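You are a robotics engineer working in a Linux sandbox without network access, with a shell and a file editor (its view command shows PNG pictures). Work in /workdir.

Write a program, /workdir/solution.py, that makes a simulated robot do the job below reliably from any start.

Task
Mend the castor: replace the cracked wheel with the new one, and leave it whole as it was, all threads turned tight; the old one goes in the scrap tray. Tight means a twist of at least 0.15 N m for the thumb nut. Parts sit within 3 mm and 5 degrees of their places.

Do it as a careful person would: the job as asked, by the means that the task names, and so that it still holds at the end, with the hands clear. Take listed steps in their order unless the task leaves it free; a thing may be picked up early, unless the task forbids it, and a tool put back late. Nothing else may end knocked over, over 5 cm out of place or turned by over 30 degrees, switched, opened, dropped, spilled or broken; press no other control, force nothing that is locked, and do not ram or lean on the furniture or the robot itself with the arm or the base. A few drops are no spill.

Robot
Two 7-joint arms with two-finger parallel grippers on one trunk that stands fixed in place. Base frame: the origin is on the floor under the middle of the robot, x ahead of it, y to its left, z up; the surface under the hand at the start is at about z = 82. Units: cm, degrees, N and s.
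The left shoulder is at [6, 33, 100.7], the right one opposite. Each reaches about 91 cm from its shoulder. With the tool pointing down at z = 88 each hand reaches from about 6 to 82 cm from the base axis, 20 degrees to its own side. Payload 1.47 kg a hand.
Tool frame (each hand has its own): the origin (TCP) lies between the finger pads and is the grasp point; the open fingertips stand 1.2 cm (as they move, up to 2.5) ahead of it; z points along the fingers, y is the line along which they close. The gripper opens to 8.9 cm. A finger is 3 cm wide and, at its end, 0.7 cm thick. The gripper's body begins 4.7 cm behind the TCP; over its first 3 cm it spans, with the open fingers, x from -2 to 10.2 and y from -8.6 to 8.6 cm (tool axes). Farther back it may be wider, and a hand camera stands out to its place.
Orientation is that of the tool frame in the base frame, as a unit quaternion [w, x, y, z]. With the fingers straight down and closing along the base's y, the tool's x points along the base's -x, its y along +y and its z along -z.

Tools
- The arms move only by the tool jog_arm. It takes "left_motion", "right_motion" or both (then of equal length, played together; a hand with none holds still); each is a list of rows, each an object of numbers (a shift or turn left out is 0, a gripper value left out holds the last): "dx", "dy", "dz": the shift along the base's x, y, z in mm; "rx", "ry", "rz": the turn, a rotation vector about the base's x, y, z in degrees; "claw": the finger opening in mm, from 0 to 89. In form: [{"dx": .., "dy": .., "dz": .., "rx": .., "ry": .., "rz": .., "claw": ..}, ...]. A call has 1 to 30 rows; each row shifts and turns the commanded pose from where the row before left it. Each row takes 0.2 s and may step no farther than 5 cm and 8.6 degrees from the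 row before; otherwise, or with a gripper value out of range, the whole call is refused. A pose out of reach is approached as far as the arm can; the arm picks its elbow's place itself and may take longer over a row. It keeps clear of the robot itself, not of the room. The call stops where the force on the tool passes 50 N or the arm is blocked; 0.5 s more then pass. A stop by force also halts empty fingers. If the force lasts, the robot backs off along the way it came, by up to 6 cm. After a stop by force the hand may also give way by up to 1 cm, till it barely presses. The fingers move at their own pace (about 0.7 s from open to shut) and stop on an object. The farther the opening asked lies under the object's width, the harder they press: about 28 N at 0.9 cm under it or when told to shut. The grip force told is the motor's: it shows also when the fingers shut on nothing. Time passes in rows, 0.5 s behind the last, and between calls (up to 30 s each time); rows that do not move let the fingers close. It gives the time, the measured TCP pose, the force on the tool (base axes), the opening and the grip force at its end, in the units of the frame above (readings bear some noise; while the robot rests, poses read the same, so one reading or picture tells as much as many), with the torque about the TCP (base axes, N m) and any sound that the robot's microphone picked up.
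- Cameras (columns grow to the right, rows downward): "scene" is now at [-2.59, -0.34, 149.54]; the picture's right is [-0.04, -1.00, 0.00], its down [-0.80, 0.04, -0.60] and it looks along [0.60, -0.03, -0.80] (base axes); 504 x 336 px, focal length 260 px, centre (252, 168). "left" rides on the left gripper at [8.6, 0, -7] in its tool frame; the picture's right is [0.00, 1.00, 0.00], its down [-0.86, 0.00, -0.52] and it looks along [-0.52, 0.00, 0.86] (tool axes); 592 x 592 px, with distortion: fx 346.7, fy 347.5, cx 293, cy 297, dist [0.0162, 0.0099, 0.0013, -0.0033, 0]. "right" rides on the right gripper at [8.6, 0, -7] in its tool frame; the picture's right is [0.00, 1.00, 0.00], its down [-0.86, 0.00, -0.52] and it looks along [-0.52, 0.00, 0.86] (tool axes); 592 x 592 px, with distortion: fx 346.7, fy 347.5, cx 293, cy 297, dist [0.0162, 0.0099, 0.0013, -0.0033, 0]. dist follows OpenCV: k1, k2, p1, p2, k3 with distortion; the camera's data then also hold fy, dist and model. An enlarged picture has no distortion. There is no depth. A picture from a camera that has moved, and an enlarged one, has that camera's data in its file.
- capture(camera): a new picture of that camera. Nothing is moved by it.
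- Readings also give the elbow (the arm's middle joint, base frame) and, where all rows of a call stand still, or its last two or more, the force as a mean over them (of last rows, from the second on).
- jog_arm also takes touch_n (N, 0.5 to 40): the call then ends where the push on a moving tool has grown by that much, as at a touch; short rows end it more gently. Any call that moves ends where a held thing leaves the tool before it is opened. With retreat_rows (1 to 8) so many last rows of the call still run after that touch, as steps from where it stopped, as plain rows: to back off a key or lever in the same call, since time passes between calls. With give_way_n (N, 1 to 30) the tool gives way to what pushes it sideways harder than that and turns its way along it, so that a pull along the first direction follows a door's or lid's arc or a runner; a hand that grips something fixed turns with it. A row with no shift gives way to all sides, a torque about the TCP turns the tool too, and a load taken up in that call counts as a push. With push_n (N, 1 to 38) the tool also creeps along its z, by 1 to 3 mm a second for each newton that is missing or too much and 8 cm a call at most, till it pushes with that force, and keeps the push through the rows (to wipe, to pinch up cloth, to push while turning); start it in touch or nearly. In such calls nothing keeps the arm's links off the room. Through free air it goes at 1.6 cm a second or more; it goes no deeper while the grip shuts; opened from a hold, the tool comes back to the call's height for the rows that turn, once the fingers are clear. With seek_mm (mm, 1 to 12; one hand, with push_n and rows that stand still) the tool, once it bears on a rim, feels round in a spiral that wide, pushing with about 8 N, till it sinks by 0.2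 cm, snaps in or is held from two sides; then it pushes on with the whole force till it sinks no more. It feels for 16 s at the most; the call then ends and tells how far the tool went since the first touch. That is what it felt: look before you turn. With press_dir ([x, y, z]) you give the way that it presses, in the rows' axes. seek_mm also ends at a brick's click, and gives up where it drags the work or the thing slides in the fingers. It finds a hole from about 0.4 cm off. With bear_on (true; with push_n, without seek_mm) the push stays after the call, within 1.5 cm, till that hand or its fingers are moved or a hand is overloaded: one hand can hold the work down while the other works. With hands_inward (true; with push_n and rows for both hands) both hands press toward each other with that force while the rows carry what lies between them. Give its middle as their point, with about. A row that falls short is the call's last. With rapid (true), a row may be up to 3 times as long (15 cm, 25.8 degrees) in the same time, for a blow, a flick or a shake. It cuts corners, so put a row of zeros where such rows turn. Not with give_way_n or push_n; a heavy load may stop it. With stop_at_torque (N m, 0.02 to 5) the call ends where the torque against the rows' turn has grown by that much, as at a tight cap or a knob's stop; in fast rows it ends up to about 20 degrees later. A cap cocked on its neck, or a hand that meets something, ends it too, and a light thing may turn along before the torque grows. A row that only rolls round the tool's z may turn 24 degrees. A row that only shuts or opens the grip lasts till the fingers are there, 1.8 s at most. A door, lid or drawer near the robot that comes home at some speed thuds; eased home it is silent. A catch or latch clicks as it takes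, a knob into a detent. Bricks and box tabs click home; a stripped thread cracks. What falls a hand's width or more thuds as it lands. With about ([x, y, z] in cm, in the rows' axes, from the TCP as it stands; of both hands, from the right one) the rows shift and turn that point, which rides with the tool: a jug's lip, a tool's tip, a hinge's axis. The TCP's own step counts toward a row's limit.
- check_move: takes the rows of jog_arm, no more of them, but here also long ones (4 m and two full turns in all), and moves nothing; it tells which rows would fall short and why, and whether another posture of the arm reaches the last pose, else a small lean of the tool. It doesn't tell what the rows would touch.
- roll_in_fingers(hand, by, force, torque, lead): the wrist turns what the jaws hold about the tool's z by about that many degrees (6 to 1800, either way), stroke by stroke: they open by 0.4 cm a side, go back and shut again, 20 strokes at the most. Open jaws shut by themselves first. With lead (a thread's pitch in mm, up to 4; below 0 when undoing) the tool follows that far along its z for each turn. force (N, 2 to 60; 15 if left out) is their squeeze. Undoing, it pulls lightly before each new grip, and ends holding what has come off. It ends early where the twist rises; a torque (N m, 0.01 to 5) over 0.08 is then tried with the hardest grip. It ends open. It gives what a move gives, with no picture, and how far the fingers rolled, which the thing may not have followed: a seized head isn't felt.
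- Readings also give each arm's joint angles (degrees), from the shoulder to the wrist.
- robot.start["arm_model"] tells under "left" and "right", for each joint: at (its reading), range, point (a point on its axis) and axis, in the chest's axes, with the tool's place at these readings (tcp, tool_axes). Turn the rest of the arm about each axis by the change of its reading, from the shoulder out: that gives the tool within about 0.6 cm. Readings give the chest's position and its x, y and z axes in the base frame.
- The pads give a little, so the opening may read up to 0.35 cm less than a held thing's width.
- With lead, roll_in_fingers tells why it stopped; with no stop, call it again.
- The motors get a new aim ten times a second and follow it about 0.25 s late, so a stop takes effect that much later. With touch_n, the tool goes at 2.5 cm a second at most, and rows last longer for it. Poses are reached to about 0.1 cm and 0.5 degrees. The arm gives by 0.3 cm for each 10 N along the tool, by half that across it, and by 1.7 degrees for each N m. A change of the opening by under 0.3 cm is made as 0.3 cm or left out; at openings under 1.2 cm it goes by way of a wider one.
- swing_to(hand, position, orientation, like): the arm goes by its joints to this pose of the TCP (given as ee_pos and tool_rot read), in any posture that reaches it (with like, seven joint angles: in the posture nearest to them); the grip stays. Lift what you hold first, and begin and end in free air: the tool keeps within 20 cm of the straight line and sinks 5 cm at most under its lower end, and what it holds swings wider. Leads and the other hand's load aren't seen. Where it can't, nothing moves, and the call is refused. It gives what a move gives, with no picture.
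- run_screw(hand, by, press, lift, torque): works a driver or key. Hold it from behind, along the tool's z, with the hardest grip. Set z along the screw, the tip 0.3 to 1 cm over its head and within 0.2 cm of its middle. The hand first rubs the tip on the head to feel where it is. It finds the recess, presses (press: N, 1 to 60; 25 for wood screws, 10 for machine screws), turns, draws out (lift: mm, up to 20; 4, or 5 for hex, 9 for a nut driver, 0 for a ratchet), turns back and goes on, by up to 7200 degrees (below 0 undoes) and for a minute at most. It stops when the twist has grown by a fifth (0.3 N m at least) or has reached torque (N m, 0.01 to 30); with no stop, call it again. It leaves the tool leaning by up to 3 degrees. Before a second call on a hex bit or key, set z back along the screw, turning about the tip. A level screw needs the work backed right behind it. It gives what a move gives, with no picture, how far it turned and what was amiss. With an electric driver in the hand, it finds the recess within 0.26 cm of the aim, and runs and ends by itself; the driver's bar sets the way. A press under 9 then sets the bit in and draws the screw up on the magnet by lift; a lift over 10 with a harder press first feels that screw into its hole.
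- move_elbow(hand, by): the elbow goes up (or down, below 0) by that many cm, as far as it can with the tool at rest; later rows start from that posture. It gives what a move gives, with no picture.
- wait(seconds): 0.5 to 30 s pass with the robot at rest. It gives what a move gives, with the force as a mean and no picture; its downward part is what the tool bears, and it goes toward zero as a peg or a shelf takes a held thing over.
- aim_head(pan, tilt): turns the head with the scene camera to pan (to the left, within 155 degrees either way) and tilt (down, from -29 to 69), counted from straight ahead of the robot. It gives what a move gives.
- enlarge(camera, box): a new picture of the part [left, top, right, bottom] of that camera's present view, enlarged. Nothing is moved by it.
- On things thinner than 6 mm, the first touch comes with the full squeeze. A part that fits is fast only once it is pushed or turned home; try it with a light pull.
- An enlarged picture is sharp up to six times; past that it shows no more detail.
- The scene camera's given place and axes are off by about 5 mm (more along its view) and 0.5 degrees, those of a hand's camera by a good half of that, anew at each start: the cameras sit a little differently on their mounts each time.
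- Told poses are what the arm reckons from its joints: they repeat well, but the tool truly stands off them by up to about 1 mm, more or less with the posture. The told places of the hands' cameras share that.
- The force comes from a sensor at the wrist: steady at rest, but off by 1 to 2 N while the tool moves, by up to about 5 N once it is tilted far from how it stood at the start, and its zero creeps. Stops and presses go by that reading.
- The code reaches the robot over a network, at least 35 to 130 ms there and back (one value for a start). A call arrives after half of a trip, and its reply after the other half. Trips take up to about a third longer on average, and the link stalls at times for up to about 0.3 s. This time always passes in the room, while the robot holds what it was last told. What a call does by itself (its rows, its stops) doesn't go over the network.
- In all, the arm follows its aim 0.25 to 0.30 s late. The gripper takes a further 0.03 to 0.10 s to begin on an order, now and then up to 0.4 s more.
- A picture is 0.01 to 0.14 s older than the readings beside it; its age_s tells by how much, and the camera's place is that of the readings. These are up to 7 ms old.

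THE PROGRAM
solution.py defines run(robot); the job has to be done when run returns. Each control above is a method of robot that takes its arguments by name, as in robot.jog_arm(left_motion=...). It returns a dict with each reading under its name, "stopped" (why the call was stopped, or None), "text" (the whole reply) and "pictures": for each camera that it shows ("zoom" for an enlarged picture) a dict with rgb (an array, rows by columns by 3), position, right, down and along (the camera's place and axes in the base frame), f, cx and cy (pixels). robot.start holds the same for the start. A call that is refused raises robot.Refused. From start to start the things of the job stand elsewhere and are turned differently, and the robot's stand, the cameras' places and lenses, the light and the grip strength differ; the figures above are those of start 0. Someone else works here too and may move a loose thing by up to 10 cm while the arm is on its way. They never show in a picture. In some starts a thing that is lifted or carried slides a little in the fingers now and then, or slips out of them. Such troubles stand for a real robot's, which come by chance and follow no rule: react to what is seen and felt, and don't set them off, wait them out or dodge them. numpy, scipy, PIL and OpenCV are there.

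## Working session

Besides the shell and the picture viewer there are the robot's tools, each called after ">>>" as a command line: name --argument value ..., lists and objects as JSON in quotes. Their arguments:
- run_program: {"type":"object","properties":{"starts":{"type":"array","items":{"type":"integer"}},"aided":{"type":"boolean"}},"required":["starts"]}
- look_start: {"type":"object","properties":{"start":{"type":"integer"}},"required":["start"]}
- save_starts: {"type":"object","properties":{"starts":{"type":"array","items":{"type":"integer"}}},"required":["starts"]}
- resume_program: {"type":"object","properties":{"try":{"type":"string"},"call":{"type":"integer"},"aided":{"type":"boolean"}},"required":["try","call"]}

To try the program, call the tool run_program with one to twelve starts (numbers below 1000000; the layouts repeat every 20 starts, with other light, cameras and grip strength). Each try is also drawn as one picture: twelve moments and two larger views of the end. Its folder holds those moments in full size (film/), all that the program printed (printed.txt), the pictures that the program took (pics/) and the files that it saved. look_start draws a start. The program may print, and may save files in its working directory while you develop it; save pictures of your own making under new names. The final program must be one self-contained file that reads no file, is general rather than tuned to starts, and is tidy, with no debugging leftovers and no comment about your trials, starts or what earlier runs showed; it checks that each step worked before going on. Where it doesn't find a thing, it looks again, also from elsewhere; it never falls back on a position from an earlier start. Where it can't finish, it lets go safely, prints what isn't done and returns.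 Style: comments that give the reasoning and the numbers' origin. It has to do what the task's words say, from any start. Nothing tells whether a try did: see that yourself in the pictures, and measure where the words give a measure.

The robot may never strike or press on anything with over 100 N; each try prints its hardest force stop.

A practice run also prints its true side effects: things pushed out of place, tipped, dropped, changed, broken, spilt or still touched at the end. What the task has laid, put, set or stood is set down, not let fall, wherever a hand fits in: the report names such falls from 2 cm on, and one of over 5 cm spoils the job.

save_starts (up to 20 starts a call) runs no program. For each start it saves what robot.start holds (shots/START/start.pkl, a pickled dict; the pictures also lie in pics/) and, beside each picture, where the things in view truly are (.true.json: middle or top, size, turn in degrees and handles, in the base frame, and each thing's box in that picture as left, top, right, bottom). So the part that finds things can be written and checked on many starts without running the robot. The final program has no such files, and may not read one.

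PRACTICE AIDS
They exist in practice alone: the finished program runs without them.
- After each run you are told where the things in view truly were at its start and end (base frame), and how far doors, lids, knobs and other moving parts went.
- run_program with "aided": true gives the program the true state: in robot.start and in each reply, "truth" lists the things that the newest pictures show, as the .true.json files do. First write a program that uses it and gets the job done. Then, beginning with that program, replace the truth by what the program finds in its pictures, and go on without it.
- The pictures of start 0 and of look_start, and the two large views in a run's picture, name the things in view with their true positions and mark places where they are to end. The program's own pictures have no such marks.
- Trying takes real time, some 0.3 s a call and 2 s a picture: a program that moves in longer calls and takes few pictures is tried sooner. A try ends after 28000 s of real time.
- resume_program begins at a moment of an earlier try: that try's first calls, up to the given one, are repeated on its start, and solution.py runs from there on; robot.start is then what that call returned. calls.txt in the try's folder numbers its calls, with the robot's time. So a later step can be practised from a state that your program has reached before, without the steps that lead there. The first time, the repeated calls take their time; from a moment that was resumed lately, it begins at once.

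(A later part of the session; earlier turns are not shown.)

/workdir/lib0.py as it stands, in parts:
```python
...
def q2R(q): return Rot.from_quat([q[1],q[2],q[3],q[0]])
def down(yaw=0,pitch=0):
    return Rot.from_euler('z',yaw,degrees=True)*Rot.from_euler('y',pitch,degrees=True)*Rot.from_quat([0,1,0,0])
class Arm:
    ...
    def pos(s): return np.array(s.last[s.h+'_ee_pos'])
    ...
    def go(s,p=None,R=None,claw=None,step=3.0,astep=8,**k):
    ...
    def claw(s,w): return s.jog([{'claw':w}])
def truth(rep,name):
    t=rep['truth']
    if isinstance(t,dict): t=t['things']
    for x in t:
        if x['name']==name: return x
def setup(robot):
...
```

View /workdir/pics/a.png

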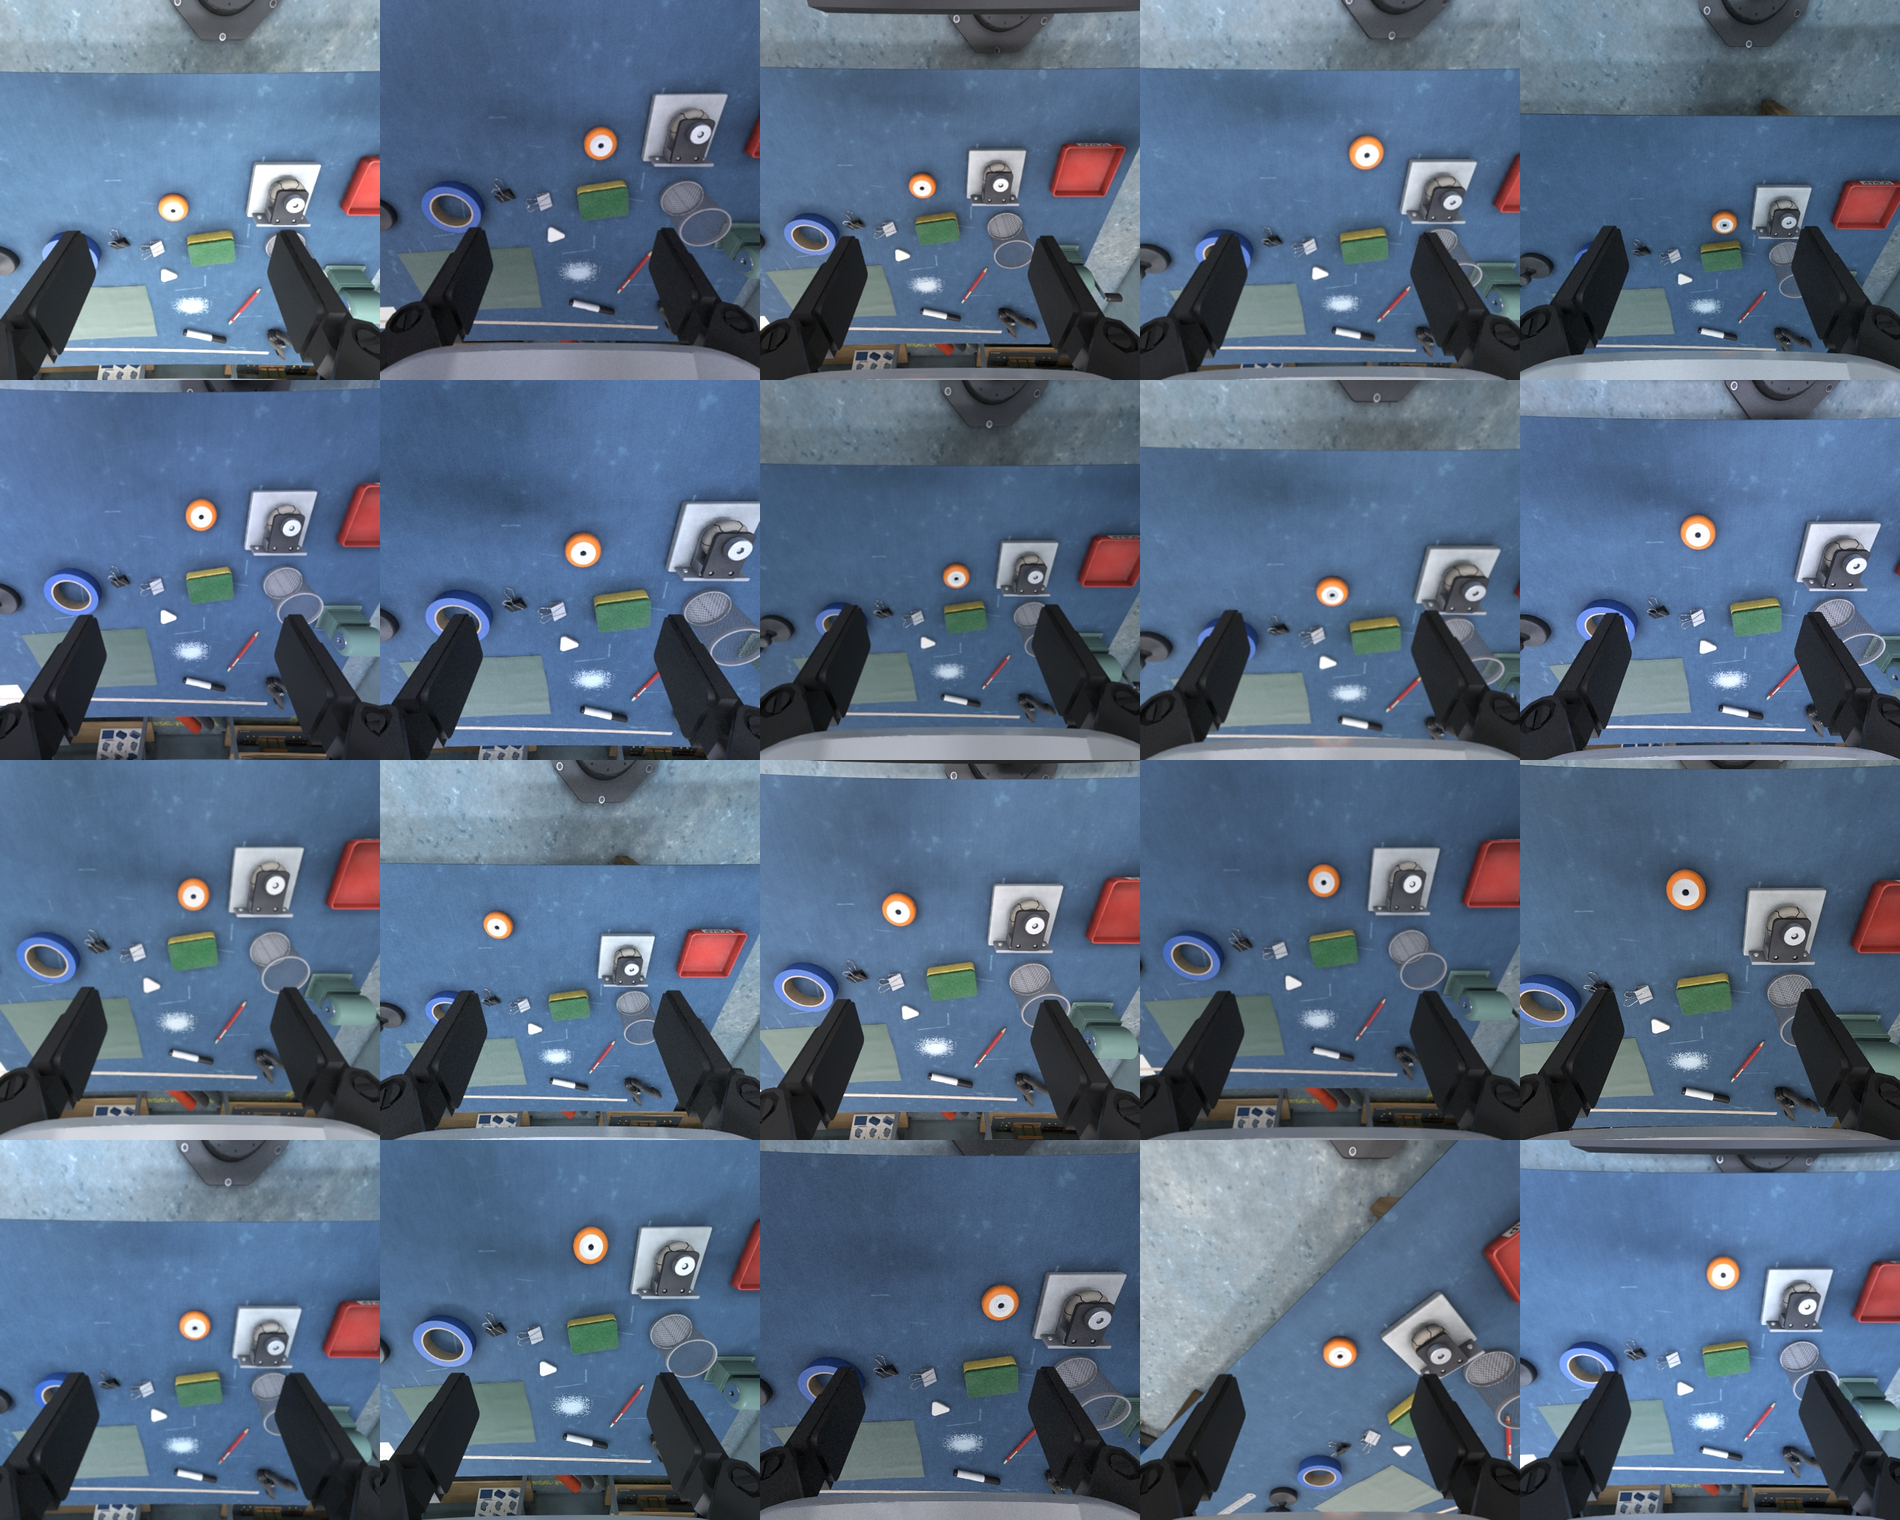

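```bash
cd /workdir; cat >> lib0.py <<'E'
DATA=[]
def snap(robot,A,tag,box=[0,0,592,592],cam=None):
    r=robot.enlarge(camera=cam or A.h,box=box)
    DATA.append(dict(tag=tag,cam=cam or A.h,pic=r['pictures']['zoom'],pos=r[A.h+'_ee_pos'],rot=r[A.h+'_tool_rot'],w=r[A.h+'_grip_width'],truth=r.get('truth')))
    pickle.dump(DATA,open('data.pkl','wb'))
def orbit(robot,A,tag,c,views,half=150):
    for yaw,pitch,dist in views:
        Rm=down(yaw,pitch)
        p=np.array(c)-Rm.apply([-0.42,0,0.907])*dist-Rm.apply([8.6,0,-7])
        A.go([A.pos[0],A.pos[1],max(A.pos[2],96)])
        A.go([p[0],p[1],max(p[2],96)],Rm); A.go(p,Rm)
        snap(robot,A,tag,[293-half,257-half,293+half,257+half])
E
cat lib0.py > solution.py; cat >> solution.py <<'E'
def run(robot):
    setup(robot)
    L.go([28,38,112])
    orbit(robot,R,'whole',[49,2,85],[(0,0,21),(0,0,30),(0,25,21),(-60,0,21),(-90,-20,24),(-120,0,21),(-180,0,21),(-180,-10,26),(-270,0,21),(-180,0,30),(-90,0,30)],130)
E
```

```text
(no output)
```

>>> run_program --starts '[0]' --aided true

```text
start 0: the program crashed; ended at 7 s after 5 calls; force stops 0; side effects: none; picture: runs/010_start0/film.png
truly, at the start (base frame, cm): wheel middle [52.7, -17.7, 83.1], turned -7.0 degrees; black cover plate middle [49.7, 2.0, 87.3], turned -90.0 degrees; thumb nut middle [48.0, 2.0, 88.5], turned -90.0 degrees; cracked wheel middle [48.0, 2.0, 85.8], turned -90.0 degrees; scrap top [48.0, 20.0, 82.4], turned -90.0 degrees; scrap tray middle [48.0, 20.0, 83.2], turned -90.0 degrees; castor housing middle [49.0, 2.0, 85.4], turned -90.0 degrees; pen pot middle [63.0, 6.0, 86.9], turned 90.0 degrees; sponge middle [63.0, -10.0, 83.6]; silver binder clip arm middle [63.9, -22.3, 83.4], turned to -0.0 degrees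 (shut 0.0, open 30.0); black binder clip arm middle [62.1, -29.7, 83.4], turned to -0.0 degrees (shut 0.0, open 30.0); silver binder clip middle [64.0, -23.1, 82.7], turned -170.0 degrees; black binder clip middle [61.3, -30.0, 82.7], turned 110.0 degrees; sharpener crank middle [73.0, 27.6, 93.2], turned to 0.0 degrees (shut 0.0, open 360.0)
truly, at the end (base frame, cm): wheel middle [52.7, -17.7, 83.1], turned -7.0 degrees; black cover plate middle [49.7, 2.0, 87.3], turned -90.0 degrees; thumb nut middle [48.0, 2.0, 88.5], turned -90.0 degrees; cracked wheel middle [48.0, 2.0, 85.8], turned -90.0 degrees; scrap top [48.0, 20.0, 82.4], turned -90.0 degrees; castor housing middle [49.0, 2.0, 85.4], turned -90.0 degrees; pen pot middle [63.0, 6.0, 86.9], turned 90.0 degrees; sponge middle [63.0, -10.0, 83.6]; scrap tray middle [48.0, 20.0, 83.2], turned -90.0 degrees; silver binder clip arm middle [63.9, -22.3, 83.4], turned to -0.0 degrees (shut 0.0, open 30.0); silver binder clip middle [64.0, -23.1, 82.7], turned -170.0 degrees; sharpener crank middle [73.0, 27.6, 93.2], turned to 0.0 degrees (shut 0.0, open 360.0); white marking chalk middle [72.8, -20.1, 82.3], turned 115.0 degrees; black binder clip arm middle [62.1, -29.7, 83.4], turned to -0.0 degrees (shut 0.0, open 30.0); black binder clip middle [61.3, -30.0, 82.7], turned 110.0 degrees; red pencil middle [86.0, 0.0, 82.4], turned 158.0 degrees
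truly, parts that move: silver binder clip arm turns from 0 (shut) to 30 (open) degrees: -0 at the start, -0 to -0 on the way, -0 at the end; black binder clip arm turns from 0 (shut) to 30 (open) degrees: -0 at the start, -0 to -0 on the way, -0 at the end; sharpener crank turns from 0 (shut) to 360 (open) degrees: 0 at the start, 0 to 0 on the way, 0 at the end
Traceback (most recent call last):
  File "solution.py", line 71, in run
    orbit(robot,R,'whole',[49,2,85],[(0,0,21),(0,0,30),(0,25,21),(-60,0,21),(-90,-20,24),(-120,0,21),(-180,0,21),(-180,-10,26),(-270,0,21),(-180,0,30),(-90,0,30)],130)
    ~~~~~^^^^^^^^^^^^^^^^^^^^^^^^^^^^^^^^^^^^^^^^^^^^^^^^^^^^^^^^^^^^^^^^^^^^^^^^^^^^^^^^^^^^^^^^^^^^^^^^^^^^^^^^^^^^^^^^^^^^^^^^^^^^^^^^^^^^^^^^^^^^^^^^^^^^^^^^^^^^^^
  File "solution.py", line 67, in orbit
    snap(robot,A,tag,[293-half,257-half,293+half,257+half])
    ~~~~^^^^^^^^^^^^^^^^^^^^^^^^^^^^^^^^^^^^^^^^^^^^^^^^^^^
  File "solution.py", line 59, in snap
    DATA.append(dict(tag=tag,cam=cam or A.h,pic=r['pictures']['zoom'],pos=r[A.h+'_ee_pos'],rot=r[A.h+'_tool_rot'],w=r[A.h+'_grip_width'],truth=r.get('truth')))
                                                                          ~^^^^^^^^^^^^^^^
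KeyError: 'right_ee_pos'
```

```bash
cd /workdir; cat lib0.py > solution.py; cat >> solution.py <<'E'
def run(robot):
    setup(robot)
    R.claw(89)
    V=[(0,0,19),(0,25,19),(-90,-20,22),(-180,0,19),(-90,0,19)]
    orbit(robot,R,'bare',[49,2,85],V[:4]+[(-270,0,19),(-180,0,25),(-90,0,19)],150)
    orbit(robot,R,'tray',[48,20,83],[(0,0,21),(-45,0,21),(-90,0,21)],150)
    orbit(robot,R,'plate',[37.1,7,82.5],[(0,0,16),(0,20,16),(-45,-10,20),(-90,0,19)],120)
    orbit(robot,R,'nut',[37,-3,82.7],[(0,0,16),(0,20,16),(0,-20,18),(-90,0,19)],70)
    R.go([37,-3,96]); R.go([52,-17,92],down()); robot.wait(seconds=3)
    c=truth(robot.capture(camera='right'),'wheel')['centre']
    orbit(robot,R,'wheel',c,[(0,0,18),(0,20,18),(0,-25,20),(-180,0,22)],110)
    R.go([40,-10,104],down(-90)); R.go([36,-22,90],down())
    for w in (89,56,28): R.claw(w); snap(robot,R,'fingers')
E
```

```text
(no output)
```

>>> resume_program --try "005_start0" --call 106 --aided true

```text
start 0: the program crashed; ended at 334 s after 5 calls; force stops 0; side effects: none; picture: runs/011_start0/film.png
truly, at the start (base frame, cm): wheel middle [52.7, -17.7, 83.1], turned -7.0 degrees; black cover plate middle [49.7, 2.0, 87.3], turned -90.0 degrees; thumb nut middle [48.0, 2.0, 88.5], turned -90.0 degrees; cracked wheel middle [48.0, 2.0, 85.8], turned -90.0 degrees; scrap top [48.0, 20.0, 82.4], turned -90.0 degrees; scrap tray middle [48.0, 20.0, 83.2], turned -90.0 degrees; castor housing middle [49.0, 2.0, 85.4], turned -90.0 degrees; pen pot middle [63.0, 6.0, 86.9], turned 90.0 degrees; sponge middle [63.0, -10.0, 83.6]; silver binder clip arm middle [63.9, -22.3, 83.4], turned to -0.0 degrees (shut 0.0, open 30.0); black binder clip arm middle [62.1, -29.7, 83.4], turned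 to -0.0 degrees (shut 0.0, open 30.0); silver binder clip middle [64.0, -23.1, 82.7], turned -170.0 degrees; black binder clip middle [61.3, -30.0, 82.7], turned 110.0 degrees; sharpener crank middle [73.0, 27.6, 93.2], turned to 0.0 degrees (shut 0.0, open 360.0)
truly, at the end (base frame, cm): wheel middle [52.7, -17.7, 83.1], turned -7.0 degrees; black cover plate middle [37.1, 7.0, 82.4], turned -90.0 degrees; thumb nut middle [37.0, -3.0, 82.7], turned 72.0 degrees; cracked wheel middle [48.0, 20.1, 83.5], turned -90.0 degrees; scrap top [48.0, 20.0, 82.4], turned -90.0 degrees; castor housing middle [49.0, 2.0, 85.4], turned -90.0 degrees; pen pot middle [63.0, 6.0, 86.9], turned 90.0 degrees; sponge middle [63.0, -10.0, 83.6]; scrap tray middle [48.0, 20.0, 83.2], turned -90.0 degrees; silver binder clip arm middle [63.9, -22.3, 83.4], turned to -0.0 degrees (shut 0.0, open 30.0); silver binder clip middle [64.0, -23.1, 82.7], turned -170.0 degrees; white marking chalk middle [72.8, -20.1, 82.3], turned 115.0 degrees; sharpener crank middle [73.0, 27.6, 93.2], turned to 0.0 degrees (shut 0.0, open 360.0); black binder clip arm middle [62.1, -29.7, 83.4], turned to -0.0 degrees (shut 0.0, open 30.0); black binder clip middle [61.3, -30.0, 82.7], turned 110.0 degrees; red pencil middle [86.0, 0.0, 82.4], turned 158.0 degrees
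truly, parts that move: silver binder clip arm turns from 0 (shut) to 30 (open) degrees: -0 at the start, -0 to -0 on the way, -0 at the end; black binder clip arm turns from 0 (shut) to 30 (open) degrees: -0 at the start, -0 to -0 on the way, -0 at the end; sharpener crank turns from 0 (shut) to 360 (open) degrees: 0 at the start, 0 to 0 on the way, 0 at the end
Traceback (most recent call last):
  File "solution.py", line 72, in run
    orbit(robot,R,'bare',[49,2,85],V[:4]+[(-270,0,19),(-180,0,25),(-90,0,19)],150)
    ~~~~~^^^^^^^^^^^^^^^^^^^^^^^^^^^^^^^^^^^^^^^^^^^^^^^^^^^^^^^^^^^^^^^^^^^^^^^^^
  File "solution.py", line 67, in orbit
    snap(robot,A,tag,[293-half,257-half,293+half,257+half])
    ~~~~^^^^^^^^^^^^^^^^^^^^^^^^^^^^^^^^^^^^^^^^^^^^^^^^^^^
  File "solution.py", line 59, in snap
    DATA.append(dict(tag=tag,cam=cam or A.h,pic=r['pictures']['zoom'],pos=r[A.h+'_ee_pos'],rot=r[A.h+'_tool_rot'],w=r[A.h+'_grip_width'],truth=r.get('truth')))
                                                                          ~^^^^^^^^^^^^^^^
KeyError: 'right_ee_pos'
```

```bash
cd /workdir; sed -i "s/pos=r\[A.h+'_ee_pos'\],rot=r\[A.h+'_tool_rot'\],w=r\[A.h+'_grip_width'\]/pos=A.last[A.h+'_ee_pos'],rot=A.last[A.h+'_tool_rot'],w=A.last[A.h+'_grip_width'],after={k:v for k,v in robot.wait(seconds=0.5).items() if k.startswith(A.h)}/" lib0.py solution.py
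```

```text
(no output)
```

>>> resume_program --try "005_start0" --call 106 --aided true

```text
start 0: the program ran to its end; ended at 465 s after 126 calls; force stops 0; side effects: none; picture: runs/012_start0/film.png
truly, at the start (base frame, cm): wheel middle [52.7, -17.7, 83.1], turned -7.0 degrees; black cover plate middle [49.7, 2.0, 87.3], turned -90.0 degrees; thumb nut middle [48.0, 2.0, 88.5], turned -90.0 degrees; cracked wheel middle [48.0, 2.0, 85.8], turned -90.0 degrees; scrap top [48.0, 20.0, 82.4], turned -90.0 degrees; scrap tray middle [48.0, 20.0, 83.2], turned -90.0 degrees; castor housing middle [49.0, 2.0, 85.4], turned -90.0 degrees; pen pot middle [63.0, 6.0, 86.9], turned 90.0 degrees; sponge middle [63.0, -10.0, 83.6]; silver binder clip arm middle [63.9, -22.3, 83.4], turned to -0.0 degrees (shut 0.0, open 30.0); black binder clip arm middle [62.1, -29.7, 83.4], turned to -0.0 degrees (shut 0.0, open 30.0); silver binder clip middle [64.0, -23.1, 82.7], turned -170.0 degrees; black binder clip middle [61.3, -30.0, 82.7], turned 110.0 degrees; sharpener crank middle [73.0, 27.6, 93.2], turned to 0.0 degrees (shut 0.0, open 360.0)
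truly, at the end (base frame, cm): wheel middle [52.7, -17.7, 83.1], turned -7.0 degrees; black cover plate middle [34.7, 11.7, 82.4], turned -91.0 degrees; thumb nut middle [37.0, -3.0, 82.7], turned 72.0 degrees; cracked wheel middle [48.0, 20.1, 83.5], turned -90.0 degrees; scrap top [48.0, 20.0, 82.4], turned -90.0 degrees; black binder clip arm middle [62.1, -29.7, 83.4], turned to -0.0 degrees (shut 0.0, open 30.0); black binder clip middle [61.3, -30.0, 82.7], turned 110.0 degrees; castor housing middle [49.0, 2.0, 85.4], turned -90.0 degrees; silver binder clip arm middle [63.9, -22.3, 83.4], turned to -0.0 degrees (shut 0.0, open 30.0); silver binder clip middle [64.0, -23.1, 82.7], turned -170.0 degrees; sponge middle [63.0, -10.0, 83.6]; masking tape middle [65.0, -40.0, 83.2], turned 90.0 degrees; white marking chalk middle [72.8, -20.1, 82.3], turned 115.0 degrees; pen pot middle [63.0, 6.0, 86.9], turned 90.0 degrees; scrap tray middle [48.0, 20.0, 83.2], turned -90.0 degrees
truly, parts that move: silver binder clip arm turns from 0 (shut) to 30 (open) degrees: -0 at the start, -0 to -0 on the way, -0 at the end; black binder clip arm turns from 0 (shut) to 30 (open) degrees: -0 at the start, -0 to -0 on the way, -0 at the end; sharpener crank turns from 0 (shut) to 360 (open) degrees: 0 at the start, 0 to 0 on the way, 0 at the end
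```

```bash
cd /workdir; cat lib0.py > solution.py; cat >> solution.py <<'E'
def run(robot):
    setup(robot)
    L.go([28,38,112])
    orbit(robot,R,'whole',[49,2,85],[(0,0,21),(0,0,30),(0,25,21),(-60,0,21),(-90,-20,24),(-120,0,21),(-180,0,21),(-180,-10,26),(-270,0,21),(-180,0,30),(-90,0,30)],130)
E
```

```text
(no output)
```

>>> run_program --starts '[0]' --aided true

```text
start 0: the program ran to its end; ended at 56 s after 56 calls; force stops 0; side effects: none; picture: runs/013_start0/film.png
truly, at the start (base frame, cm): wheel middle [52.7, -17.7, 83.1], turned -7.0 degrees; black cover plate middle [49.7, 2.0, 87.3], turned -90.0 degrees; thumb nut middle [48.0, 2.0, 88.5], turned -90.0 degrees; cracked wheel middle [48.0, 2.0, 85.8], turned -90.0 degrees; scrap top [48.0, 20.0, 82.4], turned -90.0 degrees; scrap tray middle [48.0, 20.0, 83.2], turned -90.0 degrees; castor housing middle [49.0, 2.0, 85.4], turned -90.0 degrees; pen pot middle [63.0, 6.0, 86.9], turned 90.0 degrees; sponge middle [63.0, -10.0, 83.6]; silver binder clip arm middle [63.9, -22.3, 83.4], turned to -0.0 degrees (shut 0.0, open 30.0); black binder clip arm middle [62.1, -29.7, 83.4], turned to -0.0 degrees (shut 0.0, open 30.0); silver binder clip middle [64.0, -23.1, 82.7], turned -170.0 degrees; black binder clip middle [61.3, -30.0, 82.7], turned 110.0 degrees; sharpener crank middle [73.0, 27.6, 93.2], turned to 0.0 degrees (shut 0.0, open 360.0)
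truly, at the end (base frame, cm): wheel middle [52.7, -17.7, 83.1], turned -7.0 degrees; black cover plate middle [49.7, 2.0, 87.3], turned -90.0 degrees; thumb nut middle [48.0, 2.0, 88.5], turned -90.0 degrees; cracked wheel middle [48.0, 2.0, 85.8], turned -90.0 degrees; scrap top [48.0, 20.0, 82.4], turned -90.0 degrees; castor housing middle [49.0, 2.0, 85.4], turned -90.0 degrees; pen pot middle [63.0, 6.0, 86.9], turned 90.0 degrees; scrap tray middle [48.0, 20.0, 83.2], turned -90.0 degrees; sponge middle [63.0, -10.0, 83.6]; sharpener crank middle [73.0, 27.6, 93.2], turned to 0.0 degrees (shut 0.0, open 360.0); silver binder clip arm middle [63.9, -22.3, 83.4], turned to -0.0 degrees (shut 0.0, open 30.0); silver binder clip middle [64.0, -23.1, 82.7], turned -170.0 degrees; white marking chalk middle [72.8, -20.1, 82.3], turned 115.0 degrees; black binder clip arm middle [62.1, -29.7, 83.4], turned to -0.0 degrees (shut 0.0, open 30.0); red pencil middle [86.0, 0.0, 82.4], turned 158.0 degrees; black binder clip middle [61.3, -30.0, 82.7], turned 110.0 degrees
truly, parts that move: silver binder clip arm turns from 0 (shut) to 30 (open) degrees: -0 at the start, -0 to -0 on the way, -0 at the end; black binder clip arm turns from 0 (shut) to 30 (open) degrees: -0 at the start, -0 to -0 on the way, -0 at the end; sharpener crank turns from 0 (shut) to 360 (open) degrees: 0 at the start, 0 to 0 on the way, 0 at the end
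```

```bash
cd /workdir; ls runs/012_start0 runs/013_start0; python3 - <<'E'
import pickle,numpy as np,glob
from lib0 import *
from PIL import Image
D=sum([pickle.load(open(glob.glob(f'runs/{r}_start0/**/data.pkl',recursive=True)[0],'rb')) for r in ('013','012')],[])
pickle.dump(D,open('geo.pkl','wb'))
for d in D[:11]:
    p=d['pic'];R=q2R(d['rot']);a=d['after'];R2=q2R(a['right_tool_rot'])
    print(d['tag'],np.round(R.inv().apply(p['position']-d['pos']),2),np.round(R2.inv().apply(p['position']-a['right_ee_pos']),2),np.round(R2.inv().apply(p['along']),4),np.round(np.subtract(a['right_ee_pos'],d['pos']),2),p['f'],p['cx'],p['cy'])
idx=[3,4,6,7,11,12,13,14,15,20,23,24,27,28,31,32]
M=np.vstack([np.hstack([D[i]['pic']['rgb'] for i in idx[k:k+4]]) for k in range(0,16,4)])
Image.fromarray(M).resize((1800,1800),Image.LANCZOS).save('pics/a.png')
print([ (i,d['tag']) for i,d in enumerate(D)])
E
```

```text
runs/012_start0:
calls.txt
data.pkl
film
film.png
pics
printed.txt
solution.py

runs/013_start0:
calls.txt
data.pkl
film
film.png
pics
printed.txt
solution.py
whole [ 8.65  0.03 -7.05] [ 8.6   0.07 -7.05] [-5.175e-01 -6.000e-04  8.557e-01] [-0.05 -0.04  0.  ] 791.2 294.8 386.7
whole [ 8.63  0.03 -7.09] [ 8.61  0.02 -7.07] [-5.171e-01  6.000e-04  8.559e-01] [-0.02  0.01  0.02] 791.2 294.8 386.7
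whole [ 8.62  0.05 -7.09] [ 8.61  0.04 -7.11] [-0.5162 -0.0018  0.8565] [-0.01  0.01 -0.02] 791.2 294.8 386.7
whole [ 8.65  0.02 -7.06] [ 8.64 -0.   -7.06] [-5.187e-01  3.000e-04  8.550e-01] [ 0.    0.02 -0.01] 791.2 294.8 386.7
whole [ 8.64  0.01 -7.09] [ 8.65  0.01 -7.09] [-0.5185 -0.0019  0.8552] [ 0.02 -0.01  0.01] 791.2 294.8 386.7
whole [ 8.65 -0.02 -7.09] [ 8.66 -0.04 -7.08] [-0.5173  0.001   0.8558] [0.   0.   0.01] 791.2 294.8 386.7
whole [ 8.64 -0.04 -7.06] [ 8.65 -0.05 -7.06] [-5.167e-01  8.000e-04  8.561e-01] [-0.01 -0.01  0.  ] 791.2 294.8 386.7
whole [ 8.6  -0.06 -7.1 ] [ 8.59 -0.08 -7.08] [-0.5167  0.0015  0.8562] [ 0.01 -0.02  0.02] 791.2 294.8 386.7
whole [ 8.59 -0.   -7.09] [ 8.58 -0.01 -7.09] [-0.5152  0.0016  0.8571] [-0.01 -0.01  0.  ] 791.2 294.8 386.7
whole [ 8.64 -0.04 -7.06] [ 8.63 -0.06 -7.07] [-0.5165  0.001   0.8563] [ 0.01 -0.02 -0.01] 791.2 294.8 386.7
whole [ 8.66 -0.01 -7.1 ] [ 8.65 -0.01 -7.08] [-0.5182  0.      0.8553] [0.   0.01 0.02] 791.2 294.8 386.7
[(0, 'whole'), (1, 'whole'), (2, 'whole'), (3, 'whole'), (4, 'whole'), (5, 'whole'), (6, 'whole'), (7, 'whole'), (8, 'whole'), (9, 'whole'), (10, 'whole'), (11, 'bare'), (12, 'bare'), (13, 'bare'), (14, 'bare'), (15, 'bare'), (16, 'bare'), (17, 'bare'), (18, 'tray'), (19, 'tray'), (20, 'tray'), (21, 'plate'), (22, 'plate'), (23, 'plate'), (24, 'plate'), (25, 'nut'), (26, 'nut'), (27, 'nut'), (28, 'nut'), (29, 'wheel'), (30, 'wheel'), (31, 'wheel'), (32, 'wheel'), (33, 'fingers'), (34, 'fingers'), (35, 'fingers')]
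```

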